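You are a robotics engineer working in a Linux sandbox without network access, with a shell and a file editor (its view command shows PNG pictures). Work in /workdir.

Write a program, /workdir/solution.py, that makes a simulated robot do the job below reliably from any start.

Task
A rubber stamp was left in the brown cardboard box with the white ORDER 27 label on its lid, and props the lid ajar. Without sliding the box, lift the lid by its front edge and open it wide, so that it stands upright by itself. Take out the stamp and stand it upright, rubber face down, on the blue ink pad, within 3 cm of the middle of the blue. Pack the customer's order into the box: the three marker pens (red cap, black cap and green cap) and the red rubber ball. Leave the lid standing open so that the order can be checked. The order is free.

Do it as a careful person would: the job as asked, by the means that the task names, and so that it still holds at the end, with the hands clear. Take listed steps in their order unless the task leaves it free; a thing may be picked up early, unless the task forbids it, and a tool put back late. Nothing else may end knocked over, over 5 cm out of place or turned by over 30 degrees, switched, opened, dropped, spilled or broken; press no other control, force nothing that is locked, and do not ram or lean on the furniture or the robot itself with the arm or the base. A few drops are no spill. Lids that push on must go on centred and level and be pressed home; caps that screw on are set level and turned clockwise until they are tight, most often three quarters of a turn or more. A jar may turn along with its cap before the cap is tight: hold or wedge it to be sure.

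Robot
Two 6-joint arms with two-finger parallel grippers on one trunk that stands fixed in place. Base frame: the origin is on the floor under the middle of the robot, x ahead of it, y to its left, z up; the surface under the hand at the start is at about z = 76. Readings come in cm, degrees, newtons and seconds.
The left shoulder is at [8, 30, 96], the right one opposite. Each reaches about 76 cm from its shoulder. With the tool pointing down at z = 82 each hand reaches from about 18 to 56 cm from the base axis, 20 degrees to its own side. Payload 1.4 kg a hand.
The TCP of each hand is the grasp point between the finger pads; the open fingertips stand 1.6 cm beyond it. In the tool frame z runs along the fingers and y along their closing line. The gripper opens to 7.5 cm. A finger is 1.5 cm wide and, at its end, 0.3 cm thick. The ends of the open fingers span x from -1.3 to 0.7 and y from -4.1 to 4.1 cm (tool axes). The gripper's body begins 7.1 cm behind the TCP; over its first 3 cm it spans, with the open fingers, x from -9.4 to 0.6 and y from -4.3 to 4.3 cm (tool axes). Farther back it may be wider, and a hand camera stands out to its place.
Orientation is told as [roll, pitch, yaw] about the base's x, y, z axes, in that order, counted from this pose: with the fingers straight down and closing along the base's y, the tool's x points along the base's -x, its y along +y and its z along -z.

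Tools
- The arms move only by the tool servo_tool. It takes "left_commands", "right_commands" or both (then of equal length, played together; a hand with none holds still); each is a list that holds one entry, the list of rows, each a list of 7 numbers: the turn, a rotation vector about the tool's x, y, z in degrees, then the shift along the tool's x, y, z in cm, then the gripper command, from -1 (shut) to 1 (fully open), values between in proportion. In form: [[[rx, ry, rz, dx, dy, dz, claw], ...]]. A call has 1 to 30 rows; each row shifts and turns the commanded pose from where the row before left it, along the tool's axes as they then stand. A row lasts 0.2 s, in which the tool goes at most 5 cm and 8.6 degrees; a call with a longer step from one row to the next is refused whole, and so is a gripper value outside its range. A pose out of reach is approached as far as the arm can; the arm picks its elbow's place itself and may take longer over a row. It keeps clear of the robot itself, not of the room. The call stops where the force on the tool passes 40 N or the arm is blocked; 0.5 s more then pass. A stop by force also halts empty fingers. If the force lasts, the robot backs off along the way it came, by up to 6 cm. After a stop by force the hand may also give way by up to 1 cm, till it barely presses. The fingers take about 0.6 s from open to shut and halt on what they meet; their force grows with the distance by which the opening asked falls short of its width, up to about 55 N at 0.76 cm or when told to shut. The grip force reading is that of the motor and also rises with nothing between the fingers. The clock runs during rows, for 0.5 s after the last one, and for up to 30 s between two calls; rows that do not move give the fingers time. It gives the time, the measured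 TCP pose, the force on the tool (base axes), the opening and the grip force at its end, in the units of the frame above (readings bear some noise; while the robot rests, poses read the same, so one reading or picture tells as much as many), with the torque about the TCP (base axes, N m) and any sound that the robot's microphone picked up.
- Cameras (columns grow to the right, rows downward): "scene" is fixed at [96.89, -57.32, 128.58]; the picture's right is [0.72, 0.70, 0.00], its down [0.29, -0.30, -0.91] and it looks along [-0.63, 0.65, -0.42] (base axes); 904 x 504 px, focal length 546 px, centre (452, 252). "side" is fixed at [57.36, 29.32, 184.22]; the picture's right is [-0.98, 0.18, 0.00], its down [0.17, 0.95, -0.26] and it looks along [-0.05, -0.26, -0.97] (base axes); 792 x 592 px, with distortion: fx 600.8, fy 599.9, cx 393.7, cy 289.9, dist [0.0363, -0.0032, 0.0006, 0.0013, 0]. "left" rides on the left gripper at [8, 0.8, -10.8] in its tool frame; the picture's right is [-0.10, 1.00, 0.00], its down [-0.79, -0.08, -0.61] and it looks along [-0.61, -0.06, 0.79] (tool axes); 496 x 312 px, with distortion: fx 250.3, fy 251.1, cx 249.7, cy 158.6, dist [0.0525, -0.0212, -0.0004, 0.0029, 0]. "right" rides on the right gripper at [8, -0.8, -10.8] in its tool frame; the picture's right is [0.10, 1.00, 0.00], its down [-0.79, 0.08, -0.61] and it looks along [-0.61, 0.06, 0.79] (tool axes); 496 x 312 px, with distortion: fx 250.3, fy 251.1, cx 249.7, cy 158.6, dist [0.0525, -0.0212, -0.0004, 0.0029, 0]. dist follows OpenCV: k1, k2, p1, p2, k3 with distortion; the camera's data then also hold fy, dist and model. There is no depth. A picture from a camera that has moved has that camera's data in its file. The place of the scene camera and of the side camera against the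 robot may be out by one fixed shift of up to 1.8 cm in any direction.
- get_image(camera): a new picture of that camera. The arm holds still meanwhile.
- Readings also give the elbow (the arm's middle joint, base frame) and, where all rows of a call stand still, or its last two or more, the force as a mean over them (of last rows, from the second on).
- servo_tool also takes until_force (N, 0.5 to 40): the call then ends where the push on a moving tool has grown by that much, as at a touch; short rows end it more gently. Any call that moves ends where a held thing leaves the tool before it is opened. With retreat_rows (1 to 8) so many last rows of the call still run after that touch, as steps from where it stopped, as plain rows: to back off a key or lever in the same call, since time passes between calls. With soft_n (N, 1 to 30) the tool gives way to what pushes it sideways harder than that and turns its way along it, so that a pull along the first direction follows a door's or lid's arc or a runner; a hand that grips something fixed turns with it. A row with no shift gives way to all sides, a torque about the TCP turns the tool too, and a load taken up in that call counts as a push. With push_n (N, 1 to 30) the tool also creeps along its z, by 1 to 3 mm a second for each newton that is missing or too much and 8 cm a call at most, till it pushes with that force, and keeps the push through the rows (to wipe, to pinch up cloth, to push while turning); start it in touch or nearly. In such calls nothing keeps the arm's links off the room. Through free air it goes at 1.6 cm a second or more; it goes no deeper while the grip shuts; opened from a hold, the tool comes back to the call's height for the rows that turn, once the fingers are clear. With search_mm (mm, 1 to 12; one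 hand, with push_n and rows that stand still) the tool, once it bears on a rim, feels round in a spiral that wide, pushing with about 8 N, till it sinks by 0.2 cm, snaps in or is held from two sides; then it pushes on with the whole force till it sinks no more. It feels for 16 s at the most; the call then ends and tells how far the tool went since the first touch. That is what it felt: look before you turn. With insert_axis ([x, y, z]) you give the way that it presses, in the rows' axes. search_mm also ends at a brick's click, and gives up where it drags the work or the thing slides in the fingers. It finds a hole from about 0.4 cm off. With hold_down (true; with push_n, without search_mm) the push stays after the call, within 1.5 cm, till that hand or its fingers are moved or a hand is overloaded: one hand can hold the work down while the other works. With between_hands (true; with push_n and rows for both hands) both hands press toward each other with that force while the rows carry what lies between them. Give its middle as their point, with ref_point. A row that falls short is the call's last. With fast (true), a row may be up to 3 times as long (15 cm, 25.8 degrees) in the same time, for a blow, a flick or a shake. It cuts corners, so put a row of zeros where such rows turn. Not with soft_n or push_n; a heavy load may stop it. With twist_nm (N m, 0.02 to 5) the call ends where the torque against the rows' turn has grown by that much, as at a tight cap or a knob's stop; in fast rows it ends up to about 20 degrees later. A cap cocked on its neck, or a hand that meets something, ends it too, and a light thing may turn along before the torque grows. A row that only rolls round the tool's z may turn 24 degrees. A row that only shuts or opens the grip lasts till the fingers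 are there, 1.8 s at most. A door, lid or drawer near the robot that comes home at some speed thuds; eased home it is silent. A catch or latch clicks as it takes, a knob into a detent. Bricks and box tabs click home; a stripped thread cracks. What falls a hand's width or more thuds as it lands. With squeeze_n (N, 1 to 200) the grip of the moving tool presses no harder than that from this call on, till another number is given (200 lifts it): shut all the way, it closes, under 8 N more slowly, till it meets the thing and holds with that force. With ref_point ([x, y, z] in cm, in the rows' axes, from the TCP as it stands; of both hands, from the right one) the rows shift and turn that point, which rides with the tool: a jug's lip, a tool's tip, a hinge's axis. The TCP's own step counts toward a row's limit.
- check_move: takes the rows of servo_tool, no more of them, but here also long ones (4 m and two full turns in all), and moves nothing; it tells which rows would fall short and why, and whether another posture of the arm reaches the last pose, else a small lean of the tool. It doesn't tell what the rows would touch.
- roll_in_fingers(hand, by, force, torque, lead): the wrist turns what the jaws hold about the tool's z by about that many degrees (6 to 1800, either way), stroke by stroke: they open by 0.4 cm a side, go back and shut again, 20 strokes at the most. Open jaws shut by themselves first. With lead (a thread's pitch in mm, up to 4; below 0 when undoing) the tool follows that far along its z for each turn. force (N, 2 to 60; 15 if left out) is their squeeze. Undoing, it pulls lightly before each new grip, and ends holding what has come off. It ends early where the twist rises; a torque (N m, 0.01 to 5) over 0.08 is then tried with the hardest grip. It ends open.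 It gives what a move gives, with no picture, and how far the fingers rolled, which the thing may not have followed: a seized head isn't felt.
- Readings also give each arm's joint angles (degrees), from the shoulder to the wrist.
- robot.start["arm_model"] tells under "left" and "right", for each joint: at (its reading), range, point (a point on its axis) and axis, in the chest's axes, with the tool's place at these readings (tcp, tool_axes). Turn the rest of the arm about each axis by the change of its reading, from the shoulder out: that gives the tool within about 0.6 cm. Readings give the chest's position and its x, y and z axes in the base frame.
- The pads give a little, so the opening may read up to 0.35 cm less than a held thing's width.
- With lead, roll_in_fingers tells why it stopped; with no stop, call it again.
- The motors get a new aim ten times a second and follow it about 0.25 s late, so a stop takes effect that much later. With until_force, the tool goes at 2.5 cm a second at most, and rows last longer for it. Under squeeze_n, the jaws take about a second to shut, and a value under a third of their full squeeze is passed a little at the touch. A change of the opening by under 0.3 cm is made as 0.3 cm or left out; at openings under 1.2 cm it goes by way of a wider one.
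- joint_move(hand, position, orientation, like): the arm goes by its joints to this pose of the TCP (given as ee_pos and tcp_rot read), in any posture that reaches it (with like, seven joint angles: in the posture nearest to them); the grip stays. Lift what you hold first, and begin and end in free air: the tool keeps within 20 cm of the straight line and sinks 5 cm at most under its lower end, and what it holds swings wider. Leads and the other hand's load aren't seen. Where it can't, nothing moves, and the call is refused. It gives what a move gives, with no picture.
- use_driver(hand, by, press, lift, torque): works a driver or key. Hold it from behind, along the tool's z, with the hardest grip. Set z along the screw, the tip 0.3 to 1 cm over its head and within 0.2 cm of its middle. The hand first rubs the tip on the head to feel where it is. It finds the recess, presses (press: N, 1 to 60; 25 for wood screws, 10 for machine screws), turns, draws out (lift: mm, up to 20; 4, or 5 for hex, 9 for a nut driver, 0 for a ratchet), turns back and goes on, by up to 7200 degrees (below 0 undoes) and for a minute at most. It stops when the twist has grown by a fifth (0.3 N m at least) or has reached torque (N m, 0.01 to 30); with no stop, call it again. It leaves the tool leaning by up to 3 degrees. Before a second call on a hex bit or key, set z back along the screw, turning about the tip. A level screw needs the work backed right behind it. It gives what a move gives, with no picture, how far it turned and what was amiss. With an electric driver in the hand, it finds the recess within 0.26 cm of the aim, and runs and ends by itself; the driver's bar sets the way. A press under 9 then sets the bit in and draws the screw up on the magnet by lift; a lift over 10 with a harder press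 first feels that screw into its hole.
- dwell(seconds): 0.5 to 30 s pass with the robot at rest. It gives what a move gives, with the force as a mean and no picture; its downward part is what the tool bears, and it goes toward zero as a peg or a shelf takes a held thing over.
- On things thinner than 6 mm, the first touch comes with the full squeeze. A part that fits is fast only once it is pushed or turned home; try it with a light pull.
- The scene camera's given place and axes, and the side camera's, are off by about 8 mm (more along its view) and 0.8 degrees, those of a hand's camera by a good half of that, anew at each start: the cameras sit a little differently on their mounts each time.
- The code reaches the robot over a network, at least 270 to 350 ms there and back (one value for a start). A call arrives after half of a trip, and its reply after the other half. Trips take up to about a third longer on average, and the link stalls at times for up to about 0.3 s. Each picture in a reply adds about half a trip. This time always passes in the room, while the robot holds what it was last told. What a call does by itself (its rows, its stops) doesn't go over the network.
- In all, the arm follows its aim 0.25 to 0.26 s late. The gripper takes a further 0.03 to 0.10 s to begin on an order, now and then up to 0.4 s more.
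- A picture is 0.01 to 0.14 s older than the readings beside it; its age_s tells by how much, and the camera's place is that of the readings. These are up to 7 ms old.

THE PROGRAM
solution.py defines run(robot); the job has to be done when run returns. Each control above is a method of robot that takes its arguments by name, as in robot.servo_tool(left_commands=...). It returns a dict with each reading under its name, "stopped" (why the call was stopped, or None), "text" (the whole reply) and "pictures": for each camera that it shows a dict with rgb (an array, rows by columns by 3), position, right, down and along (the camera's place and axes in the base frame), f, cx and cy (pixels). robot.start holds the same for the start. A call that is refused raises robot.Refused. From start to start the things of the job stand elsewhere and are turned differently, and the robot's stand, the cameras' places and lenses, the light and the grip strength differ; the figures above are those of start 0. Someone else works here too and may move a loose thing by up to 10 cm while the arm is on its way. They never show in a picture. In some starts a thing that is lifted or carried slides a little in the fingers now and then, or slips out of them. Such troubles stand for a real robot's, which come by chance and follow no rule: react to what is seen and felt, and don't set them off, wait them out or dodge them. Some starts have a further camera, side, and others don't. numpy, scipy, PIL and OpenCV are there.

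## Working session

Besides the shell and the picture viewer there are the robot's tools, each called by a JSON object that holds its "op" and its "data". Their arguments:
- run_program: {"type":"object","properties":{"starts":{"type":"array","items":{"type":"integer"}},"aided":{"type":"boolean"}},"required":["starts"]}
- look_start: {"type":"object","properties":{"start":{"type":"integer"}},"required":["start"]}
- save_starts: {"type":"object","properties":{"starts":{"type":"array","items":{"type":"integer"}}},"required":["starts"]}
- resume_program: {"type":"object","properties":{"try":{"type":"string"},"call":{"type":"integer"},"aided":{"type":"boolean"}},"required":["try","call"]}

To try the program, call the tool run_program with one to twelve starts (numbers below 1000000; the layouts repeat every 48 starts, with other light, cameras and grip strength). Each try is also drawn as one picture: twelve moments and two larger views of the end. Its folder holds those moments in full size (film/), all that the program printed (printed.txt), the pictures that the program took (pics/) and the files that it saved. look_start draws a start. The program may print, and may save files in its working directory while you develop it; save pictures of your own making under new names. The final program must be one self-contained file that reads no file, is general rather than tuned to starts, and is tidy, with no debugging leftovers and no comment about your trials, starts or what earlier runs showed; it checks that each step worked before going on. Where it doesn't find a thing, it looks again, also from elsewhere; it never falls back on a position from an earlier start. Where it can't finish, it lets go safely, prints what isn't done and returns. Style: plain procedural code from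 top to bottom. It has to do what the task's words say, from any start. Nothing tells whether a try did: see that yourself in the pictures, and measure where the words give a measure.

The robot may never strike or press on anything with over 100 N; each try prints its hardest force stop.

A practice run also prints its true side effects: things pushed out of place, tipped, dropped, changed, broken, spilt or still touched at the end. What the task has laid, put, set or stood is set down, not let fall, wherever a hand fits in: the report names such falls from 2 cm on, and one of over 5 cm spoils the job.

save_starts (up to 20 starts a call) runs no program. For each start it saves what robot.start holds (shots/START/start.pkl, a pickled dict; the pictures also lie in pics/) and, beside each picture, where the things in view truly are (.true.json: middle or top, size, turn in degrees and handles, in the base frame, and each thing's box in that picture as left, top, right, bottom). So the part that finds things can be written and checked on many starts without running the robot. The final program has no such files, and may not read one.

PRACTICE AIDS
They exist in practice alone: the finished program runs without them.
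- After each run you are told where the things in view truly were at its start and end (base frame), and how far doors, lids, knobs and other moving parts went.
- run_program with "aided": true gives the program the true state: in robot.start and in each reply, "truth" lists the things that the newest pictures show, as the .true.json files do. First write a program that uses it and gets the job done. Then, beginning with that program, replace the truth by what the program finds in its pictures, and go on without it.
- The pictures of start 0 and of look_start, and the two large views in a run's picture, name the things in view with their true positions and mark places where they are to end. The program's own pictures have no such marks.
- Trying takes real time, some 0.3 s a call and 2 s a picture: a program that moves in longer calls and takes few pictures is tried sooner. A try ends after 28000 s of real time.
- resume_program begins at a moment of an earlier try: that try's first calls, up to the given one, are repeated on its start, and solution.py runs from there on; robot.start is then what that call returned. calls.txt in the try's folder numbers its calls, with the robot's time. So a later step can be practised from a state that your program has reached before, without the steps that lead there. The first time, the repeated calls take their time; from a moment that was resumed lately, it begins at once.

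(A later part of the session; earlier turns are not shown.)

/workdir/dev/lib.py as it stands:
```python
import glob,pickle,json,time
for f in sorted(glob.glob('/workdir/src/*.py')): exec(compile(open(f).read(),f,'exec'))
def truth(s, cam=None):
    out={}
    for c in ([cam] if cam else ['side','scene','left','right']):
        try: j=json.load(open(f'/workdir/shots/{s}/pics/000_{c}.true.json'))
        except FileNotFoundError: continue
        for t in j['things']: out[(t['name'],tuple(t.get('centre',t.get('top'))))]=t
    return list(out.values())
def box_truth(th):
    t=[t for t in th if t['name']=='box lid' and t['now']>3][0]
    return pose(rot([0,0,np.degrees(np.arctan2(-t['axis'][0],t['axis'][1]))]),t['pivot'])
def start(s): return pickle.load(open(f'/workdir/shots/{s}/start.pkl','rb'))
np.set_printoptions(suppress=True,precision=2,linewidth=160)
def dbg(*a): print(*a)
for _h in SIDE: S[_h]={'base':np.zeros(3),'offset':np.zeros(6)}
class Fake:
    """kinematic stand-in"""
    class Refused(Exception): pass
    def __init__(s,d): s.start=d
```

```bash
cd /workdir; cat src/h_plan.py src/i_look.py
```

```text
# ---------------------------------------------------------------- planning where to grasp and where to set down

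# The point of the tool frame that goes to the thing's middle, the openings to choose from, the widths of a good grip, the squeeze.
GRIPS = {'ball': ((-0.1, 0, 0.5), (7.0, 6.0), (3.6, 4.9), 22), 'stamp': ((-0.1, 0, 0.3), (6.0,), (1.0, 3.4), 40)}
GRIPS.update({name: ((-0.1, 0, 1.05), (4.4, 3.2), (1.2, 2.3), 30) for name in PENS})
LET_GO = 1.4
PEN_LANES, BALL_LANES = (2.3, -1.2, -4.7), (6.6, 7.0)


def above_ground(T, opening, ground, gap=0.25):
    """Raise tool poses just as far as the fingertips need."""
    tips = [(x, y, z) for x, z in ((0.7, 1.65), (-0.6, 1.65), (-3.4, -1.7)) for y in (-opening / 2 - 0.3, opening / 2 + 0.3)]
    rise = np.maximum(ground + gap - apply(T, tips)[..., 2].min(-1), 0)
    return shifted(T, rise[..., None] * UP), rise


def lift_height(P):
    return np.where(in_tray(P), TRAY_WALL + 2.0, 4.5)


def backed(T, distance):
    return shifted(T, -distance * T[..., :3, 2])


def stand_off(T):
    """From where the hand camera has a last good look at a thing and its neighbours."""
    return shifted(backed(T, 7), 2 * UP)


def posture_cost(hand, T, ends):
    """Cost of tool poses by their lean and by how near they and the ends of their ways are to the joint limits."""
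    room = np.min([slack(hand, stop) for stop in [T] + ends], 0)
    lean = np.degrees(np.arccos(np.clip(-T[:, 2, 2], -1, 1))) / 30 + np.abs(T[:, 2, 1]) * 8
    return np.where(room > 2, np.maximum(14 - room, 0) / 5 + lean + np.abs(joints(hand, T)[:, 5]) / 150, np.inf)


def crowding_cost(gap, least=0.35, wanted=1.8):
    return np.where(gap > least, 3 * np.maximum(wanted - gap, 0) ** 1.5, np.inf)


def arm_gap(hand, T, ends, opening, blocks):
    stops = [T] + [shifted(T, (end - T)[:, :3, 3] * part) for end in ends for part in (0.3, 0.65, 1)]
    return np.min([clearance(hand, stop, opening, blocks, landing=True) for stop in stops], 0)


def grasp_options(hand, name, T, count=5000):
    """Tool poses that grasp a thing at T, their openings and their costs."""
    pick, (point, openings, _, _) = np.random.default_rng(4), GRIPS[name]
    heading, middle = pick.uniform(0, 360, count), np.tile(T[:3, 3], (count, 1))
    shift = pick.choice([0, 0, -1.5, 1.5, -3], count) * (name in PENS)
    if name in PENS or (name == 'stamp' and T[2, 2] < 0.7):
        axis = T[:3, 0] if name in PENS else T[:3, 2]
        heading = np.degrees(np.arctan2(axis[1], axis[0])) + 180 * pick.integers(2, size=count)
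        middle += shift[:, None] * axis
    lean = pick.normal(0, 9, (count, 1)).clip(-22, 22) * rot(heading[:, None] * UP)[:, :, 0]
    R = rot(lean) @ tool_axes(heading, pick.uniform(-42, 68, count), 0)
    options, blocks = [], scene_blocks(name) + robot_blocks(hand)
    for rank, opening in enumerate(openings):
        G, rise = above_ground(pose(R, middle - R @ point), opening, support(T[:3, 3]))
        ends = [stand_off(G), shifted(G, lift_height(T[:3, 3]) * UP)]
        cost = posture_cost(hand, G, ends) + np.where(rise < 0.55, 3 * rise, np.inf) + np.abs(shift) / 2 + rank
        ok = np.flatnonzero(np.isfinite(cost))[:500]
        if len(ok):
            cost = cost[ok] + crowding_cost(arm_gap(hand, G[ok], [end[ok] for end in ends], opening, blocks))
            options += [option for option in zip(G[ok], itertools.repeat(opening), cost) if np.isfinite(option[2])]
    return options


def relay_spots(pick, count):
    """Places on the open bench between the things that are known to stand on it, and their costs."""
    corners = apply(S['box'], [[x, y, 0] for x in (TRAY_FRONT, 0) for y in (-TRAY_HALF, TRAY_HALF)])
    hull = cv2.convexHull(np.vstack([corners] + S['bench'])[:, :2].astype(np.float32))
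    P = np.c_[pick.uniform(25, 60, count), pick.uniform(-16, 16, count), np.zeros(count)]
    inside = np.array([cv2.pointPolygonTest(hull, tuple(p[:2]), True) for p in P])
    far = np.max([np.linalg.norm((P - arm_root(hand))[:, :2], axis=1) for hand in SIDE], 0)
    return P, np.where((inside > 0) & ~in_tray(P, -3), np.maximum(far - 44, 0) / 4 + np.maximum(4 - inside, 0), np.inf)


def tray_spots(name, pick, count):
    """Places and turns in the tray, and their costs: the ball keeps to its side, the pens to three lanes beside it."""
    B, stray = S['box'], pick.random(count) < 0.3
    side = np.sign(apply(inv(B), S['things'].get('ball', np.eye(4))[:3, 3])[1] + 1e-6)
    lanes = np.array(PEN_LANES if name in PENS else BALL_LANES)
    y = np.where(stray, pick.uniform(-8.5, 8.5, count), pick.choice(lanes, count) + pick.normal(0, 0.2, count))
    turn = pick.normal(0, np.where(stray, 35, 6))
    cost = np.minimum(3 * np.abs(y[:, None] - lanes).min(1) + (turn / 7) ** 2 * (name in PENS), 9)
    return (apply(B, np.c_[pick.uniform(TRAY_FRONT + 2, -4, count), side * y, np.zeros(count)]),
            yaw_of(B) + turn + (180 * pick.integers(2, size=count) if name in PENS else pick.uniform(0, 360, count)), cost)


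def targets_for(name, goal, T, count):
    """Poses in which a thing may be set down in the tray, on the pad or on the bench, and their costs."""
    pick = np.random.default_rng(5)
    if goal == 'tray':
        P, yaw, cost = tray_spots(name, pick, count)
    elif goal == 'pad':
        turn = pick.normal(0, 30, count)
        P, cost = np.tile(S['things']['pad'][:3, 3], (count, 1)), (np.abs(turn) / 25) ** 2
        yaw = yaw_of(S['things']['pad']) + turn + 180 * pick.integers(2, size=count)
    else:
        (P, cost), yaw = relay_spots(pick, count), pick.uniform(0, 360, count)
    R = rot(yaw[:, None] * UP)
    if name in PENS:
        R = R @ rot(pick.normal(0, 14, (count, 1)) * [1, 0, 0] + [np.degrees(np.arctan2(T[2, 1], T[2, 2])), 0, 0])
    elif name == 'ball':
        R = R @ rot(pick.normal(0, 22, (count, 3))) @ T[:3, :3]
    P[:, 2] = support(P) + SHAPES[name]['rests'][0][1]
    targets, balls = pose(R, P), SHAPES[name]['balls']
    gap = gap_to(scene_blocks(name, goal), apply(targets, balls[:, :3]), balls[:, 3])
    cost = cost + {'tray': crowding_cost(gap, 0.7, 1.5), 'pad': 0, 'bench': crowding_cost(gap, 1.5, 4) / 3}[goal]
    return targets[np.isfinite(cost)], cost[np.isfinite(cost)]


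def placings(hand, name, goal, T, grips, costs, opening):
    """Ways to set down a thing that is now at T with one of the grips, cheapest first: cost, grip, tool pose, target."""
    targets, target_costs = targets_for(name, goal, T, 2500 if len(grips) > 1 else 15000)
    if not len(targets) or not len(grips):
        return []
    pairs = np.random.default_rng(6).permutation(len(grips) * len(targets))[:40000]
    i, j = pairs % len(grips), pairs // len(grips)
    tool, rise = above_ground(targets[j] @ grips[i], opening, support(targets[j, :3, 3]), 0.2)
    over = shifted(tool, lift_height(tool[:, :3, 3])[:, None] * UP)
    cost = costs[i] + target_costs[j] + posture_cost(hand, tool, [over]) + np.where(rise < 1.0, 2 * rise, np.inf)
    ranked = np.argsort(cost)[:np.isfinite(cost).sum()]
    ok = np.r_[ranked[:600], ranked[600::len(ranked) // 1000 + 1]]
    if not len(ok):
        return []
    cost = cost[ok] + crowding_cost(arm_gap(hand, tool[ok], [over[ok]], opening, scene_blocks(name) + robot_blocks(hand)), 0.5)
    return [(cost[k], i[ok[k]], tool[ok[k]], targets[j[ok[k]]]) for k in np.argsort(cost)[:40] if np.isfinite(cost[k])]


def carries(hand, name, goal, T):
    """Ways for one hand to bring a thing from T to the goal, cheapest first."""
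    options = grasp_options(hand, name, T)
    if not options:
        return []
    grasps, openings, costs = (np.array(part) for part in zip(*options))
    found = placings(hand, name, goal, T, inv(T) @ grasps, costs, sum(GRIPS[name][2]) / 2 + LET_GO + 0.2)
    return [{'cost': cost, 'hand': hand, 'goal': goal, 'grasp': grasps[i], 'opening': openings[i], 'target': target}
            for cost, i, _, target in found]


def plan_move(name):
    """The cheapest way to bring a thing to its goal, if need be by setting it down for the other hand first."""
    T, goal = S['things'][name], 'pad' if name == 'stamp' else 'tray'
    plans = [plan for hand in SIDE for plan in carries(hand, name, goal, T)[:1]]
    if min([plan['cost'] for plan in plans], default=np.inf) > 9:
        for hand in SIDE:
            for first in carries(hand, name, 'bench', T)[:40:8]:
                for second in [c for h in SIDE for c in carries(h, name, goal, first['target'])[:1]]:
                    plans.append(dict(first, cost=first['cost'] + second['cost'] + (7 if name == 'ball' else 3)))
    if not plans:
        raise Trouble('no way to bring the %s to the %s' % (name, goal))
    return min(plans, key=lambda plan: plan['cost'])


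# ---------------------------------------------------------------- looking round

def nearest_hand(P):
    return min(SIDE, key=lambda hand: np.linalg.norm(P - arm_root(hand)))


def view(hand, target, points, distances=(24, 36), variety=0):
    """A picture of the points from as steep as can be, taken with this hand; variety asks for another side."""
    far = max(0.0, np.linalg.norm((target - arm_root(hand))[:2]) - 60)
    T, shown = viewpoints(hand, target, points, (distances[0] + far / 2, distances[1] + far))
    if not len(T):
        raise Trouble('no place to look from for the %s hand' % hand)
    eyes = (T @ eye(hand))[:, :3, 3]
    sight = unit(eyes - target)
    merit = 100 * shown + 45 * sight[:, 2] + 25 * variety * sight[:, 1] - np.abs(joints(hand, T) - read_joints(hand)).max(1) / 8
    best = max(np.argsort(-merit)[:80], key=lambda k: merit[k] - 100 * screened(box_blocks(), eyes[k], points).mean())
    if width(hand) < OPEN - 0.3:
        set_fingers(hand, OPEN)
    travel(hand, T[best])
    return look(hand)


def outline_of(name):
    return apply(S['things'][name], SHAPES[name]['outline'][:, :3])


def refresh(cam, wanted=None):
    """Update the things that this picture shows at or near their places; returns whether the wanted one is among them."""
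    shown = []
    for name, last in list(S['things'].items()):
        sight = cam['T'][:3, 3] - last[:3, 3]
        if name == wanted or (np.linalg.norm(sight) < 70 * unit(sight)[2] and in_view(cam, project(cam, outline_of(name))).mean() > 0.7):
            T = find(cam, name, last[:3, 3], 2.5, 0.4 if name == wanted else 0.7)
            if T is None:
                T = find(cam, name, last[:3, 3], 13, 0.7)
            if T is not None and (name != 'pad' or name == wanted or gone_from(name, T, last) > 1.5):
                S['things'][name] = T
                shown.append(name)
    return wanted in shown


def discover(cam, names, centre, reach):
    for name in names:
        T = None if name in S['things'] else find(cam, name, centre, reach, 0.65)
        if T is not None:
            S['things'][name] = T


def confirm(name):
    """Look at a thing from close by, and forget it if it is not there."""
    P = S['things'][name][:3, 3]
    hand = nearest_hand(P)
    park(other(hand))
    for variety in (0, 1, -1):
        cam = view(hand, P, np.vstack([ring(P, 8), outline_of(name)]), variety=variety)
        if refresh(cam, name):
            return True
    S['empty'].setdefault(name, []).append(P)
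    del S['things'][name]
    return False


def within_reach(P):
    return np.linalg.norm((P - arm_root(nearest_hand(P)))[:2]) < 76


def survey(names):
    """Find things that are not known: with the fixed cameras, then by going over the bench with the hand cameras."""
    def missing():
        return [name for name in names if name not in S['things']]
    B = S['box']
    if missing():
        park_both()
        for camera_name in sorted(S['fixed'], reverse=True):
            cam = look(camera_name)
            for name in missing():
                discover(cam, [name], apply(B, [-12, 0, 0]), 14)
                discover(cam, [name], apply(B, [-15, 10, 0]), 60)
                if name in S['things'] and not within_reach(S['things'][name][:3, 3]):
                    del S['things'][name]
    spots = [(-12, 0)] * int(S['lid'] > 60) + [(-24, -20), (-26, 24), (-24, 48), (-32, 0), (-6, 26), (-6, -22), (-4, 50), (-22, 64)]
    for variety, (x, y) in itertools.product((0, 1), spots):
        P = apply(B, [x, y, 1])
        if missing():
            hand = nearest_hand(P)
            park(other(hand))
            cam = view(hand, P, ring(P, 8 if in_tray(P) else 13), (28, 40), variety * (-SIDE[hand]))
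            discover(cam, missing(), P, 28)
    return missing()


def tray_in(cam, reach, share=0.6):
    """The box frame from the open tray in a picture, searched within reach of its last place, or None."""
    shape, screens = SHAPES['tray'], screens_for(cam)[len(tray_blocks()):]
    middle, steps = pose(np.eye(3), [TRAY_FRONT / 2, 0, 0]), np.arange(-reach, reach + 0.1, 0.75)
    turns = np.linspace(-2 * reach, 2 * reach, int(reach) + 1)
    T = slid(S['box'] @ middle)(np.array(list(itertools.product(steps, steps, turns)))) @ inv(middle)
    score = np.concatenate([judge(cam, shape, part, 0.55, screens)[0] for part in np.array_split(T, len(T) // 1500 + 1)])
    T, verdict = sharpen(cam, shape, lambda x: slid(T[score.argmax()] @ middle)(x) @ inv(middle), (0.4, 0.4, 1.5), screens)
    dbg('tray', cam['name'], reach, untwist(inv(S['box']) @ T)[2:5], np.array(verdict))
    return T if convincing(verdict, share) else None


def follow_tray(cam):
    """Note a new place of the tray if the picture clearly shows one; returns whether it did."""
    B = tray_in(cam, 0, 0.1)
    if B is None:
        B = tray_in(cam, 12, 0.45)
    if B is None or np.linalg.norm(apply(B - S['box'], [TRAY_FRONT / 2, 0, 0])) < 1.2:
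        return False
    S['box'] = B
    return True


def lidded_box_in(cam):
    """The box frame from the nearly shut box in a picture, or None."""
    fit, B = spot_box(cam)
    if fit is None:
        return None
    B = cam['T'] @ inv(fit['T']) @ B
    middle = apply(B @ hinge(LID_AJAR), LABEL_MIDDLE)
    sight = middle - cam['T'][:3, 3]
    shift = sight * (S['box'][2, 3] - B[2, 3]) / sight[2]
    return level(*(B[:3, 3] + shift)[:2], yaw_of(B), S['box'][2, 3])


def relocate_box():
    """Find the box and the angle of its lid afresh."""
    def pictures():
        for name in sorted(S['fixed'], reverse=True):
            yield look(name)
        for variety in (0, 1, -1):
            middle = apply(S['box'], [-14, 0, 5])
            yield view(nearest_hand(middle), middle, ring(middle, 17), (34, 48), variety)
    park_both()
    for cam in pictures():
        B = lidded_box_in(cam) if S['lid'] < 60 else None
        if B is not None:
            S['box'], S['lid'] = B, LID_AJAR
            if cam['hand']:
                return
        else:
            B = tray_in(cam, 12)
            if B is not None:
                S['box'] = B
                return check_lid(nearest_hand(B[:3, 3]))
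    raise Trouble('the box is not to be seen')
```

```bash
cd /workdir; cat src/j_carry.py src/z_run.py dev/hooks.py dev/sum.sh
```

```text
# ---------------------------------------------------------------- picking up and setting down

def gone_from(name, A, B):
    """How far the ends of a thing lie apart in two poses."""
    ends = np.array([[0, 0, 0]] + {'ball': [], 'pad': [], 'stamp': [[0, 0, -KNOB_HEIGHT]]}.get(name, [[6, 0, 0], [-6, 0, 0]]), float)
    return np.linalg.norm(apply(A, ends) - apply(B, ends), axis=1).max()


def grasp_moved(name, grasp, A, B):
    """The grasp, planned for a thing at A, carried over to the thing at B."""
    if name in PENS:
        return B @ inv(A) @ grasp
    return shifted(grasp, B[:3, 3] - A[:3, 3])


def reach_for(name):
    """Bring a hand round a thing, following it with the hand camera; returns the plan."""
    def anything_moved():
        return any(gone_from(n, T, S['things'].get(n, T)) > 1.5 for n, T in planned_for.items()
                   if n == name or np.linalg.norm((S['things'].get(n, T) - plan['grasp'])[:3, 3]) < 14)
    doubted = False
    for _ in range(5):
        plan, planned_for = plan_move(name), dict(S['things'])
        hand = plan['hand']
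        dbg('plan', name, hand, plan['goal'], plan['cost'], plan['opening'], 'tilt', np.degrees(np.arccos(-plan['grasp'][2, 2])))
        park(other(hand))
        if width(hand) < OPEN - 0.3:
            set_fingers(hand, OPEN)
        travel(hand, stand_off(plan['grasp']))
        if not refresh(look(hand), name) and not doubted:
            if not confirm(name):
                raise Trouble('the %s is not where it was' % name)
            doubted = not anything_moved()
            park_both()
            continue
        if anything_moved():
            continue
        near = backed(grasp_moved(name, plan['grasp'], planned_for[name], S['things'][name]), 3.2)
        must(glide(hand, near, 0.9, opening=plan['opening']))
        settle(hand, near, 0.25, 2)
        refresh(look(hand), name)
        if anything_moved():
            must(glide(hand, stand_off(plan['grasp'])))
            continue
        grasp = grasp_moved(name, plan['grasp'], planned_for[name], S['things'][name])
        must(glide(hand, grasp, 0.6))
        miss = settle(hand, grasp, 0.2, 3)
        dbg('miss', miss)
        return plan
    raise Trouble('the %s cannot be got between the fingers' % name)


def holding(hand, name):
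    return GRIPS[name][2][0] < width(hand) < GRIPS[name][2][1]


def centred(name, G):
    """A thing's pose in the tool frame once the fingers have closed on it."""
    G = shifted(G, [0, -G[1, 3], 0])
    if name in PENS:
        G[:3, :3] = rot(np.degrees(np.cross(G[:3, 0], unit(G[:3, 0] * [1, 0, 1])))) @ G[:3, :3]
    return G


def pick_up(hand, name):
    arm, T = S[hand], S['things'][name]
    set_fingers(hand, 0, squeeze_n=GRIPS[name][3])
    dbg('closed', width(hand), S['reply'][hand + '_finger_force'])
    if not holding(hand, name):
        raise Trouble('the fingers have missed the %s' % name)
    arm['holds'], arm['grip'], arm['taken'] = name, inv(centred(name, inv(where(hand)) @ T)), T
    del S['things'][name]
    rebase(hand)
    must(glide(hand, shifted(aimed(hand), lift_height(T[:3, 3]) * UP), 0.8))


def check_grip(hand, cam):
    """See how the thing now sits between the fingers; returns whether it has slid."""
    arm, name = S[hand], S[hand]['holds']
    if not holding(hand, name):
        raise Trouble('the %s has slipped out of the fingers' % name)
    tool, pivot = where(hand), pose(np.eye(3), GRIPS[name][0])
    x = np.array(list(itertools.product(np.arange(-12, 13) / 5, np.arange(-6, 10) / 5, [0] if name == 'ball' else range(-42, 43, 3))))
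    T = tool @ pivot @ pose(rot(x[:, 2:] * [0, 1, 0]), x[:, [0, 0, 1]] * [1, 0, 1]) @ inv(pivot) @ inv(arm['grip'])
    score, *verdict = judge(cam, SHAPES[name], T, 0.22, [])
    size = np.linalg.norm(x * [1, 1, 0.08], axis=1)
    best, verdict = np.argmax(score - 0.1 * size), np.transpose([score] + verdict)
    dbg('grip', name, width(hand), x[best], verdict[best], verdict[size.argmin()])
    if score[best] < score[size.argmin()] + 0.15 or not convincing(verdict[best], 0.3, 0.75):
        return False
    arm['grip'] = inv(T[best]) @ tool
    return True


def follow_pad(cam):
    """Note a new place of the pad if this picture or a fixed camera shows one; returns whether it did."""
    last = S['things']['pad']
    if find(cam, 'pad', last[:3, 3], 1, 0.25) is not None:
        return False
    for name in sorted(S['fixed'], reverse=True):
        T = find(look(name), 'pad', last[:3, 3], 13, 0.5)
        if T is not None:
            moved = gone_from('pad', T, last) > 1.5
            S['things']['pad'] = T if moved else last
            return moved
    return False


def put_down(hand, goal):
    """Carry what the hand holds to the goal, or to the bench if its grip does not allow that, and let go."""
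    arm, name = S[hand], S[hand]['holds']
    check_grip(hand, look(hand))
    for _ in range(5):
        for place in (goal, 'bench'):
            ways = placings(hand, name, place, arm['taken'], arm['grip'][None], np.zeros(1), width(hand) + LET_GO + 0.2)
            if ways:
                break
        else:
            raise Trouble('no place to set down the %s' % name)
        cost, _, tool, target = ways[0]
        dbg('place', name, place, cost, untwist(inv(S['box']) @ target)[2:], 'tilt', np.degrees(np.arccos(-tool[2, 2])))
        over = shifted(tool, lift_height(target[:3, 3]) * UP)
        travel(hand, over, 2.0)
        cam = look(hand)
        if not (check_grip(hand, cam) or (place == 'tray' and follow_tray(cam)) or (place == 'pad' and follow_pad(cam))):
            break
    sag = apply(tool @ inv(arm['grip']), SHAPES[name]['balls'][:, :3])[:, 2] - SHAPES[name]['balls'][:, 3]
    tool = above_ground(shifted(tool, (support(target[:3, 3]) + 0.1 - sag.min()) * UP), width(hand), support(target[:3, 3]), 0.15)[0]
    must(glide(hand, shifted(tool, UP), 0.7))
    settle(hand, shifted(tool, UP), 0.2, 3)
    must(glide(hand, tool, 0.3))
    dbg('down', (where(hand) - tool)[:3, 3])
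    let_go(hand)
    S['things'][name] = target
    must(glide(hand, over, 0.7))
    return place


def let_go(hand):
    set_fingers(hand, min(width(hand) + LET_GO, OPEN))
    S['robot'].dwell(seconds=0.5)
    S[hand]['holds'] = None


def back_off(hand):
    """After a step has failed: set down what is still held, get clear and park."""
    name = S[hand]['holds']
    rebase(hand)
    if name is not None:
        S['reply'] = S['robot'].dwell(seconds=1)
        try:
            if holding(hand, name):
                put_down(hand, 'bench')
        except Trouble as trouble:
            print('Setting down:', trouble)
            if holding(hand, name):
                lower_load(hand)
        S[hand]['holds'] = None
    if width(hand) < 4:
        set_fingers(hand, width(hand) + LET_GO)
    T = where(hand)
    ways = [end for end in (backed(T, 7), stand_off(T), shifted(T, 7 * UP)) if slack(hand, end) > 0]
    if ways and clearance(hand, T, width(hand), scene_blocks()) < 3:
        glide(hand, max(ways, key=lambda end: clearance(hand, line(T, end), width(hand), scene_blocks()).clip(None, 2).mean()), 0.8)
    park(hand)


def lower_load(hand):
    """Set the load down right where it is."""
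    balls, T = load_of(hand), where(hand)
    drop = (apply(T, balls[:, :3])[:, 2] - balls[:, 3]).min() - support(T[:3, 3])
    follow(hand, line(T, shifted(T, -drop * UP), 0.5), until_force=12)
    let_go(hand)


def bring(name):
    """Move a thing to its goal or a step nearer to it, and look at where it has come to rest."""
    park_both()
    plan = reach_for(name)
    pick_up(plan['hand'], name)
    put_down(plan['hand'], plan['goal'])
    confirm(name)


# ---------------------------------------------------------------- the job

def take_over(robot):
    start = robot.start
    S.clear()
    S.update(robot=robot, reply=start, box=None, lid=LID_AJAR, views=[], things={}, empty={}, bench=[],
             free=[np.array(start[hand + '_ee_pos'], float) for hand in SIDE],
             fixed={name: np.zeros(6) for name in start['pictures'] if name not in SIDE})
    for hand in SIDE:
        cam = camera(start['pictures'][hand])
        S[hand] = {'offset': np.zeros(6), 'base': np.zeros(3), 'opening': OPEN, 'holds': None, 'lens': cam, 'pictures': [cam['rgb']]}
        S[hand]['seat'] = inv(read_tool(start, hand)) @ cam['T']
        rebase(hand, 0.0)
        fit_mount(hand)


def done(name):
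    """Whether a thing, as last seen, is where it belongs."""
    T = S['things'].get(name)
    if T is None or (name == 'stamp' and 'pad' not in S['things']):
        return False
    if name == 'stamp':
        return T[2, 2] > 0.9 and np.linalg.norm((T - S['things']['pad'])[:2, 3]) < 1.8
    return in_tray(outline_of(name), -0.3).all()


def prepare():
    """Find the box, calibrate the arms on it and find the things round it."""
    find_box()
    for hand in SIDE:
        travel(hand, home(hand))
    for hand in ('left', 'right'):
        calibrate(hand)
        park(hand)
    survey(('pad',) + ORDER)
    S['bench'] = [T[:3, 3] for T in S['things'].values()]


def move_things():
    failures = dict.fromkeys(('stamp',) + ORDER, 0)
    for _ in range(30):
        left = [name for name in failures if not done(name) and failures[name] < 5]
        if not left:
            return
        name = min(left, key=lambda name: failures[name] // 2)
        try:
            if survey([name] + ['pad'] * (name == 'stamp')):
                failures[name] += 2
                raise Trouble('the %s or its place is not to be seen' % name)
            for thing in ['pad'] * (name == 'stamp') + [name]:
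                if not confirm(thing):
                    raise Trouble('the %s is not where it was' % thing)
            if not done(name):
                bring(name)
        except Trouble as trouble:
            print('Trying again:', trouble)
            dbg('TROUBLE', trouble)
            failures[name] += 1
            for hand in SIDE:
                back_off(hand)


def run(robot):
    take_over(robot)
    prepare()
    open_lid()
    move_things()
    park_both()
    dbg('done', [name for name in ('stamp',) + ORDER if not done(name)])


# ---- development only
import pickle as _pk, traceback as _tb, time as _tm
_LOG = []; _OUT = []; _CAMS = []
np.set_printoptions(suppress=True, precision=2, linewidth=200)
def dbg(*a):
    _OUT.append('[%d %.0fs] ' % (len(_LOG), S['reply']['time']) + ' '.join(str(round(x, 2) if isinstance(x, float) else x) for x in a).replace('np.float64', '').replace('np.int64', '').replace('array', '').replace(',  ', ' ').replace(', ', ' '))
class _Rec:
    def __init__(s, r): s.r = r; s.start = r.start; s.Refused = r.Refused
    def __getattr__(s, n):
        def call(**k):
            out = getattr(s.r, n)(**k)
            _LOG.append((n, k, dict(out)))
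            if out.get('stopped'): dbg('STOPPED', out['stopped'])
            for l in out['text'].split('\n'):
                if 'sound' in l.lower() or 'heard' in l.lower(): dbg('SOUND', l)
            return out
        return call
def _state():
    o = {k: v for k, v in S.items() if k not in ('robot', 'views', 'reply')}
    for h in SIDE: o[h] = {k: v for k, v in S[h].items() if k not in ('pictures', 'lens')}
    return _pk.dumps(o)
_look = look
def look(name):
    cam = _look(name); _CAMS.append((len(_LOG), _state())); return cam
_run = run
def run(robot):
    t = _tm.process_time()
    try: _run(_Rec(robot))
    except Exception:
        _OUT.append(_tb.format_exc()); print(_tb.format_exc()[-600:])
    _OUT.append('cpu %.0f' % (_tm.process_time() - t))
    open('out.txt', 'w').write('\n'.join(_OUT) + '\n')
    _pk.dump((dict(robot.start), _LOG), open('log.pkl', 'wb'))
    _pk.dump(dict(_CAMS), open('states.pkl', 'wb'))
# sum.sh run... : short log
for r in "$@"; do for d in /workdir/runs/$r*; do echo "== $d"; grep -v ' find \| view \| tray \(left\|right\) 0\| miss 0\.[012]\| closed \| close \| down \| grip .*\[0\. 0\. 0\.\]' $d/out.txt | sed 's/  */ /g; s/[()]//g' | cut -c1-${W:-130} | head -${N:-70}; done; done
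```

```bash
cd /workdir; ls; ls dev runs; cat dev/replay.py dev/bench.py dev/t14.py dev/trace.py
```

```text
dev
pics
runs
shots
solution.py
src
start0
dev:
D.pkl
base0.py
bench.py
build.sh
closed.pkl
crop.py
e1.py
e2.py
e3.py
e4.py
err.pkl
err.py
err2.py
fing.py
fing2.py
fitbox.py
fixedT.pkl
geo.py
geo2.py
grid.py
hooks.py
lay.py
lib.py
m.png
m1.png
mont.py
replay.py
sum.sh
t1.py
t10.py
t11.py
t12.py
t13.py
t14.py
t15.py
t16.py
t2.py
t3.py
t4.py
t5.py
t6.py
t7.py
t8.py
t9.py
t_box.py
t_hook.py
t_plan.py
trace.py
view.py
vis0.py

runs:
004_start0
005_start0
005_start2
005_start3
006_start3
007_start3
008_start3
009_start2
010_start2
011_start2
012_start2
013_start0
013_start14
013_start28
013_start8
"""Replay a logged run through the current code: servo calls are skipped, pictures come in order."""
exec(open('/workdir/dev/lib.py').read())
def load(run):
    import glob
    return pickle.load(open(glob.glob(f'/workdir/runs/{run}*')[0]+'/log.pkl','rb'))
def cams_of(st,L):
    """(call number, name, picture, reply before)"""
    rep=st; out=[]
    for i,(n,k,o) in enumerate(L):
        if n=='get_image': out.append((i+1,k['camera'],o['pictures'][k['camera']],rep,o.get('truth')))
        elif 'left_ee_pos' in o: rep=o
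    return out
def draw(cam,P,T=None,col=(0,255,0),im=None,s=1):
    if im is None: im=cv2.resize(cam['rgb'][:,:,::-1].clip(0,255).astype(np.uint8),None,fx=s,fy=s,interpolation=cv2.INTER_CUBIC)
    for u in project(cam,P,T): cv2.circle(im,(int(round((u[0]+.5)*s-.5)),int(round((u[1]+.5)*s-.5))),1,col,-1)
    return im
def sheet(ims,cols,name='m',w=None):
    if w: ims=[cv2.resize(i,(w,int(w*i.shape[0]/i.shape[1])),interpolation=cv2.INTER_AREA) for i in ims]
    h=max(i.shape[0] for i in ims); w=max(i.shape[1] for i in ims); o=[]
    for i in ims:
        c=np.zeros((h,w,3),np.uint8); c[:i.shape[0],:i.shape[1]]=i; o.append(c)
    while len(o)%cols: o.append(o[0]*0)
    cv2.imwrite(f'/workdir/dev/{name}.png',np.vstack([np.hstack(o[i:i+cols]) for i in range(0,len(o),cols)]))
def label(im,t): cv2.putText(im,str(t),(3,14),0,.5,(0,255,255),1); return im
class Run:
    def __init__(s,run):
        import glob
        s.dir=glob.glob(f'/workdir/runs/{run}*')[0]; s.st,s.L=pickle.load(open(s.dir+'/log.pkl','rb')); s.states=pickle.load(open(s.dir+'/states.pkl','rb'))
        s.pics={c[0]:c for c in cams_of(s.st,s.L)}; s.start=int(s.dir.split('start')[-1]); s.lens={h:camera(s.st['pictures'][h]) for h in SIDE}
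    def cam(s,n):
        S.clear(); S.update(pickle.loads(s.states[n])); _,name,pic,rep,s.truth=s.pics[n]; S['reply']=rep
        for h in SIDE: S[h]['lens']=s.lens[h]
        return seen_through(name,pic)
def rerun(run):
    """Rebuild states.pkl of an older run by feeding it its logged replies."""
    import glob,os
    d=glob.glob(f'/workdir/runs/{run}*')[0]; st,L=load(run); g={}
    exec(open(d+'/solution.py').read().split('# ---- development only')[0]+open('/workdir/dev/hooks.py').read(),g)
    class R:
        start=st; Refused=Exception; i=0
        def __getattr__(s,n):
            def f(**k): s.i+=1; return L[s.i-1][2]
            return f
    os.chdir(d); g['run'](R())
def outline_px(cam,shape,T):
    rows,origin=shape['outline'],cam['T'][:3,3]
    centre, axis, radius, turn, bulge, one, two, weights = np.split(rows, [3, 6, 7, 8, 9, 12, 15], axis=1)
    sight=unit(centre-apply(inv(T),origin[None])); side=unit(np.cross(axis,sight)); out=np.cos(turn)*side+np.sin(turn)*np.cross(sight,side)
    counts=(sight*one).sum(-1)*(sight*two).sum(-1)<=0
    return apply(T,centre+radius*out+bulge*np.cross(axis,side))[counts]
def zoom(cam,P,centre,cm=7,size=320,t=''):
    c=project(cam,centre[None])[0]; d=np.linalg.norm(centre-cam['T'][:3,3]); h=cm*cam['K'][0,0]/d; s=size/2/h
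    M=np.array([[s,0,size/2-s*c[0]],[0,s,size/2-s*c[1]]]); im=cv2.warpAffine(cam['rgb'][:,:,::-1].clip(0,255).astype(np.uint8),M,(size,size),flags=cv2.INTER_CUBIC)
    for Q,col in zip(P,((0,255,0),(255,0,255),(255,255,0))):
        for u in project(cam,Q): cv2.circle(im,tuple(int(round(v)) for v in M@[u[0],u[1],1]),1,col,-1)
    return label(im,t)
# bench.py runs...: tracking accuracy of find() in hand pictures, against truth less the arm's local bias
exec(open('/workdir/dev/replay.py').read())
import sys
def dbg(*a): S['v']=a[3][2] if a[0]=='find' else None
KEY={'stamp':'rubber stamp','ball':'rubber ball'}
only=sys.argv[1].split(',') if sys.argv[1]!='all' else None
allr={}
for run in sys.argv[2:]:
    R=Run(run); rows=[]
    for n in sorted(R.states):
        c=R.cam(n); h=c['hand']
        if not h or S[h]['holds'] or not R.truth or S['lid']<60: continue
        for name,T0 in list(S['things'].items()):
            if name=='pad' or (only and name.split()[-1] not in only): continue
            tr=[t for t in R.truth if t['name']==KEY.get(name,'marker pen')]
            if not tr: continue
            t=min(tr,key=lambda t:np.linalg.norm((t['centre']-T0[:3,3])[:2])); p=np.array(t['centre'],float)
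            if np.linalg.norm((p-T0[:3,3])[:2])>(8 if name in KEY else 2): continue
            p[2]=T0[2,3]; sight=c['T'][:3,3]-p; d=np.linalg.norm(sight)
            if d>45 or sight[2]/d<.12 or in_view(c,project(c,apply(shifted(T0,p-T0[:3,3]),SHAPES[name]['outline'][:,:3]))).mean()<.7: continue
            S['v']=None; T=find(c,name,p,2.5,.4); v=S['v']
            a=0 if T is None or name=='ball' else (yaw_of(T)-t['yaw']+90)%180-90
            rows.append((n,h,name,p,None if T is None else (T[:3,3]-p)[:2],a,d,sight[2]/d,np.array(v if v is not None else [0]*4)))
    for n,h,name,p,e,a,d,el,v in rows:
        k=name.split()[-1]
        if e is None:
            if v[1]>.55 or v[0]==0: print(run,n,h,name,'MISS d%.0f el%.2f'%(d,el),v)
            continue
        b=np.median([r[4] for r in rows if r[1]==h and r[4] is not None and np.linalg.norm(r[3]-p)<25],0); err=np.linalg.norm(e-b)
        allr.setdefault(k,[]).append([err,abs(a),d,v[2]])
        if err>1.0 or abs(a)>12: print(run,n,h,name,'ERR',e-b,round(a),'d%.0f el%.2f'%(d,el),v)
for k,v in allr.items(): v=np.array(v); print(k,len(v),'median',np.median(v,0),'p90',np.percentile(v[:,:2],90,axis=0),'near',np.median(v[v[:,2]<22,:2],0))
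exec(open('/workdir/dev/replay.py').read())
import sys
R=Run(sys.argv[1])
for n in sorted(R.states):
    c=R.cam(n); h=c['hand']
    if h and S[h]['holds']:
        print(n,end=' '); check_grip(h,c)
        if in_tray(where(h)[:3,3]): S['box']=pickle.loads(R.states[59])['box']; follow_tray(c)
for n in (113,149,152,182): c=R.cam(n); find(c,'ball',S['things']['ball'][:3,3],2.5)
for n in (76,85,87): c=R.cam(n); find(c,'pad',S['things']['pad'][:3,3],2.5)
# trace.py run : truth changes over time
import sys,pickle,glob,numpy as np
st,L=pickle.load(open(glob.glob(f'/workdir/runs/{sys.argv[1]}*')[0]+'/log.pkl','rb')); last={}; tm=0
for i,(n,k,o) in enumerate(L):
    tm=o.get('time',tm)
    if n=='servo_tool' and 'out of reach' in o['text']: print(i+1,[l for l in o['text'].split('\n') if 'out of reach' in l][0][:260])
    for t in o.get('truth') or []:
        if t['name']=='box lid' and t['now']>3: key,v,tol='lid',[t['now']],3 if t['now']<80 else .9
        elif t['name']=='order box': key,v,tol='box',t['centre'][:2]+[t['yaw']/3],.25
        elif t['name']=='ink pad' and 'top' in t: key,v,tol='pad',t['top'][:2],.3
        else: continue
        if key not in last or np.abs(np.subtract(v,last[key])).max()>tol: last[key]=v; print(f'[{i+1} {tm:.0f}s {key} {np.round(v,1)}]',end=' ')
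print()
```

```bash
cd /workdir; cat dev/t13.py dev/t15.py dev/view.py dev/t9.py; N=100 sh dev/sum.sh 013_start8
```

```text
exec(open('/workdir/dev/replay.py').read())
import sys
R=Run(sys.argv[1]); ims=[]; prev=None
KEY={'stamp':'rubber stamp','ball':'rubber ball'}
for n in sorted(R.states):
    c=R.cam(n); h=c['hand']
    if h and S[h]['holds']:
        name=S[h]['holds']; tool=where(h); T=tool@inv(S[h]['grip'])
        tr=[t for t in (R.truth or []) if t['name']==KEY.get(name,'marker pen')]
        if tr:
            t=min(tr,key=lambda t:np.linalg.norm(t['centre']-T[:3,3])); mid=apply(T,[0,0,-2.3 if name=='stamp' else 0])
            print(n,name,'truth-est in tool',(t['centre']-mid)@tool[:3,:3],'world',t['centre']-mid,{k:v for k,v in t.items() if k not in('name','centre','box','size')})
        im=draw(c,outline_px(c,SHAPES[name],T)); ims.append(label(im,n))
sheet(ims[:12],3,w=430)
# t15.py run:name:calls ... : overlay of estimate after this look (green) and the one before (magenta)
exec(open('/workdir/dev/replay.py').read())
import sys
ims=[]
def dbg(*a): S['v']=a[3][2]
for arg in sys.argv[1:]:
  run,name,calls=arg.split(':'); R=Run(run); name=name.replace('_',' ')
  for n in [n for n in sorted(R.states) if any(int(a.split("-")[0])<=n<=int(a.split("-")[-1]) for a in calls.split(','))]:
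    c=R.cam(n); T0=S['things'].get(name); S['v']=''
    T=find(c,name,T0[:3,3],2.5,.4)
    if T is None: T=find(c,name,T0[:3,3],13,.7)
    ims.append(zoom(c,[outline_px(c,SHAPES[name],x) for x in (T if T is not None else T0,T0)],T0[:3,3],6 if name=='ball' else 9,t=f"{n} {S['v']} {'' if T is not None else 'NONE'}"))
sheet(ims,4)
import sys,pickle,cv2,numpy as np,glob
# view.py run cols width cam[:crop] from to
run=glob.glob(f'/workdir/runs/{sys.argv[1]}*')[0]; cols=int(sys.argv[2]); w=int(sys.argv[3]); cams=sys.argv[4].split(','); a,b=int(sys.argv[5]),int(sys.argv[6])
crop=[int(x) for x in sys.argv[7].split(',')] if len(sys.argv)>7 else None
st,L=pickle.load(open(run+'/log.pkl','rb')); ims=[]
for i,(n,k,o) in enumerate(L):
    if n=='get_image' and k['camera'] in cams and a<=i+1<=b:
        im=o['pictures'][k['camera']]['rgb'][:,:,::-1]
        if crop and k['camera'] in('scene','side'): im=im[crop[1]:crop[3],crop[0]:crop[2]]
        h=int(w*.63); s=min(w/im.shape[1],h/im.shape[0]); im=cv2.resize(im,None,fx=s,fy=s,interpolation=cv2.INTER_AREA if s<1 else cv2.INTER_CUBIC)
        c=np.zeros((h,w,3),np.uint8); c[:min(h,im.shape[0]),:min(w,im.shape[1])]=im[:h,:w]; cv2.putText(c,f'{i+1} {k["camera"]}',(3,13),0,.45,(0,255,255),1); ims.append(c)
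while len(ims)%cols: ims.append(ims[0]*0)
cv2.imwrite('/workdir/dev/m.png',np.vstack([np.hstack(ims[i:i+cols]) for i in range(0,len(ims),cols)]))
exec(open('/workdir/dev/replay.py').read())
import sys
FT=pickle.load(open('dev/fixedT.pkl','rb')); res={}
def dbg(*a): S['verdict']=a[3][2]
for s in range(int(sys.argv[1]),48,int(sys.argv[2])):
    st=start(s); take_over(Fake(st)); B=S['box']=box_truth(truth(s)); tr={}
    for t in truth(s):
        if t['name']=='marker pen':
            y=apply(inv(B),t['centre'])[1]; tr[('green' if y<0 else 'red' if y<23 else 'black')+' pen']=level(*t['centre'][:2],t['yaw'],76.9)
        if t['name']=='rubber ball': tr['ball']=level(*t['centre'][:2],0,78.25)
        if t['name']=='ink pad' and 'top' in t: tr['pad']=level(*t['top'][:2],t['yaw'],77.45)
    for n in ('scene','side'):
        c=seen_through(n,st['pictures'][n]); c['T']=FT[s,n]
        for k in list(tr):
            t0=time.time(); T=find(c,k,apply(B,[-15,10,0]),60,.65); dt=time.time()-t0
            if T is None: res.setdefault((k,n,'miss'),[]).append([0]*7); continue
            e=np.linalg.norm((T-tr[k])[:2,3]); a=(yaw_of(T)-yaw_of(tr[k])+180)%360-180; a=0 if k=='ball' else (a+90)%180-90 if k=='pad' else a
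            if e>1.5 or abs(a)>8: print(s,n,k,'WRONG',T[:2,3],tr[k][:2,3],round(a),np.array(S['verdict']))
            else: res.setdefault((k,n),[]).append([e,abs(a),*S['verdict'],dt])
for k,v in sorted(res.items()): print(k,len(v),*([np.mean(v,0),np.min(v,0)[2:6]] if len(k)==2 else []))
== /workdir/runs/013_start8
[14 31s] left [-0.1 0.26 -0.03 0.16 -0.58 0.53] [-0.39 -0.57 -0.1 ] [ 0.08 -0.13 -0.16 0.08 0.14 0.65] [76.15 -5.5 76.1 ] -0.03
[27 60s] right [-0.39 -0.01 0.29 -0.41 -1.95 -2.34] [-0.02 -0.02 0.01] [-0.2 0.51 0.34 0.4 0.05 -0.07] [76.52 -5.01 76.1 ] 0.01
[31 66s] hook right -7.5 0 72 -90 -7.5 0 94 -90 92.0
[43 99s] risen 20.0
[46 112s] tip [-20.6 -7.56 6.25]
[54 125s] lid 91.5
[63 154s] plan stamp left pad 7.19 6.0 tilt 59.76
[71 183s] grip stamp 3.01 [-0.2 0.2 9. ] [1.35 0.7 0.78 1. ] [1.21 0.59 0.69 0.88]
[71 183s] place stamp pad 2.32 [-156.25 -32.09 53.4 7.55] tilt 59.53
[74 193s] grip stamp 3.01 [-0.2 0.4 9. ] [1.39 0.7 0.84 1. ] [1.24 0.59 0.75 0.87]
[88 223s] plan ball left tray 12.32 7.0 tilt 37.86
[97 247s] grip ball 4.12 [0.2 0. 0. ] [1.4 0.58 0.95 1. ] [1.37 0.58 0.89 1. ]
[97 247s] place ball tray 10.09 [-49.33 -11.9 6.46 2.35] tilt 45.26
[99 255s] grip ball 4.12 [-0.2 0.4 0. ] [1.44 0.62 0.98 1. ] [1.37 0.54 0.94 1. ]
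[111 285s] plan red pen left tray 6.38 4.4 tilt 41.76
[116 296s] plan red pen left tray 6.76 4.4 tilt 39.19
[123 307s] plan red pen left tray 6.86 4.4 tilt 43.56
[126 311s] plan red pen left tray 6.74 4.4 tilt 45.74
[134 325s] grip red pen 1.55 [-0.2 0.2 -3. ] [1.25 0.43 0.85 0.98] [1.07 0.43 0.75 0.6 ]
[134 325s] place red pen tray 3.38 [ -0.59 -15.01 2.23 1. ] tilt 42.85
[136 331s] grip red pen 1.55 [0. 0.4 0. ] [1.08 0.43 0.8 0.75] [1.03 0.43 0.7 0.68]
[152 376s] plan black pen left tray 13.18 4.4 tilt 47.67
[158 393s] plan black pen left tray 13.0 4.4 tilt 48.15
[168 413s] grip black pen 1.58 [-1.4 -0.2 3. ] [1.28 0.71 0.67 1. ] [1.07 0.39 0.78 0.73]
[168 413s] place black pen tray 8.43 [175.09 -15.02 -1.22 1. ] tilt 48.49
[171 422s] grip black pen 1.58 [ 0.4 -0.2 -6. ] [0.92 0.46 0.64 0.41] [0.63 0.39 0.85 0.07]
[183 457s] plan green pen right tray 6.62 4.4 tilt 35.93
[192 474s] grip green pen 1.58 [ 0. 0. -6.] [1.25 0.46 0.78 0.99] [1.14 0.43 0.78 0.73]
[192 474s] place green pen tray 3.63 [ 0.4 -13.32 -4.89 1. ] tilt 36.37
[194 479s] grip green pen 1.58 [ 2.4 1.8 36. ] [1.41 1. 0.74 0.92] [0.92 0.46 0.8 0.4 ]
[204 504s] done []
cpu 72
```

```bash
cd /workdir; python dev/trace.py 013_start8; python dev/trace.py 013_start14; cat runs/013_start8/calls.txt | sed -n 165,182p; cat dev/lib.py; python dev/view.py 013_start8 3 496 left 166 182
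```

```text
[1 6s lid [7.7]] [1 6s pad [44.9 48. ]] [3 12s box [64.9 -5.   0. ]] [42 99s lid [19.4]] [44 105s lid [66.6]] [45 108s lid [69.8]] [46 112s lid [94.8]] [49 118s lid [91.1]] [172 427s lid [87.1]] [172 427s box [64.6 -5.1  0. ]] [174 430s box [64.3 -5.1  0. ]] 
[1 6s lid [7.7]] [1 6s pad [55.4 25.5]] [1 6s box [ 64.9 -15.    0. ]] [41 94s lid [19.4]] [43 100s lid [66.4]] [45 107s lid [94.1]] [48 114s lid [89.2]] [191 533s lid [88.1]] [195 538s lid [84.4]] [200 548s box [ 64.3 -15.   -0.3]] [257 685s lid [83.4]] [257 685s box [ 64.5 -14.8  -0.7]] 
165 408.3 s servo_tool
166 410.7 s servo_tool
167 413.4 s servo_tool
168 413.6 s get_image
169 420.9 s servo_tool
170 422.2 s servo_tool
171 422.5 s get_image
172 426.9 s servo_tool
173 428.1 s servo_tool
174 429.9 s servo_tool
175 431.8 s servo_tool
176 433.1 s dwell
177 437.3 s servo_tool
178 442.6 s servo_tool
179 448.0 s servo_tool
180 448.4 s get_image
181 452.0 s servo_tool
182 452.3 s get_image
import glob,pickle,json,time
for f in sorted(glob.glob('/workdir/src/*.py')): exec(compile(open(f).read(),f,'exec'))
def truth(s, cam=None):
    out={}
    for c in ([cam] if cam else ['side','scene','left','right']):
        try: j=json.load(open(f'/workdir/shots/{s}/pics/000_{c}.true.json'))
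        except FileNotFoundError: continue
        for t in j['things']: out[(t['name'],tuple(t.get('centre',t.get('top'))))]=t
    return list(out.values())
def box_truth(th):
    t=[t for t in th if t['name']=='box lid' and t['now']>3][0]
    return pose(rot([0,0,np.degrees(np.arctan2(-t['axis'][0],t['axis'][1]))]),t['pivot'])
def start(s): return pickle.load(open(f'/workdir/shots/{s}/start.pkl','rb'))
np.set_printoptions(suppress=True,precision=2,linewidth=160)
def dbg(*a): print(*a)
for _h in SIDE: S[_h]={'base':np.zeros(3),'offset':np.zeros(6)}
class Fake:
    """kinematic stand-in"""
    class Refused(Exception): pass
    def __init__(s,d): s.start=d
```

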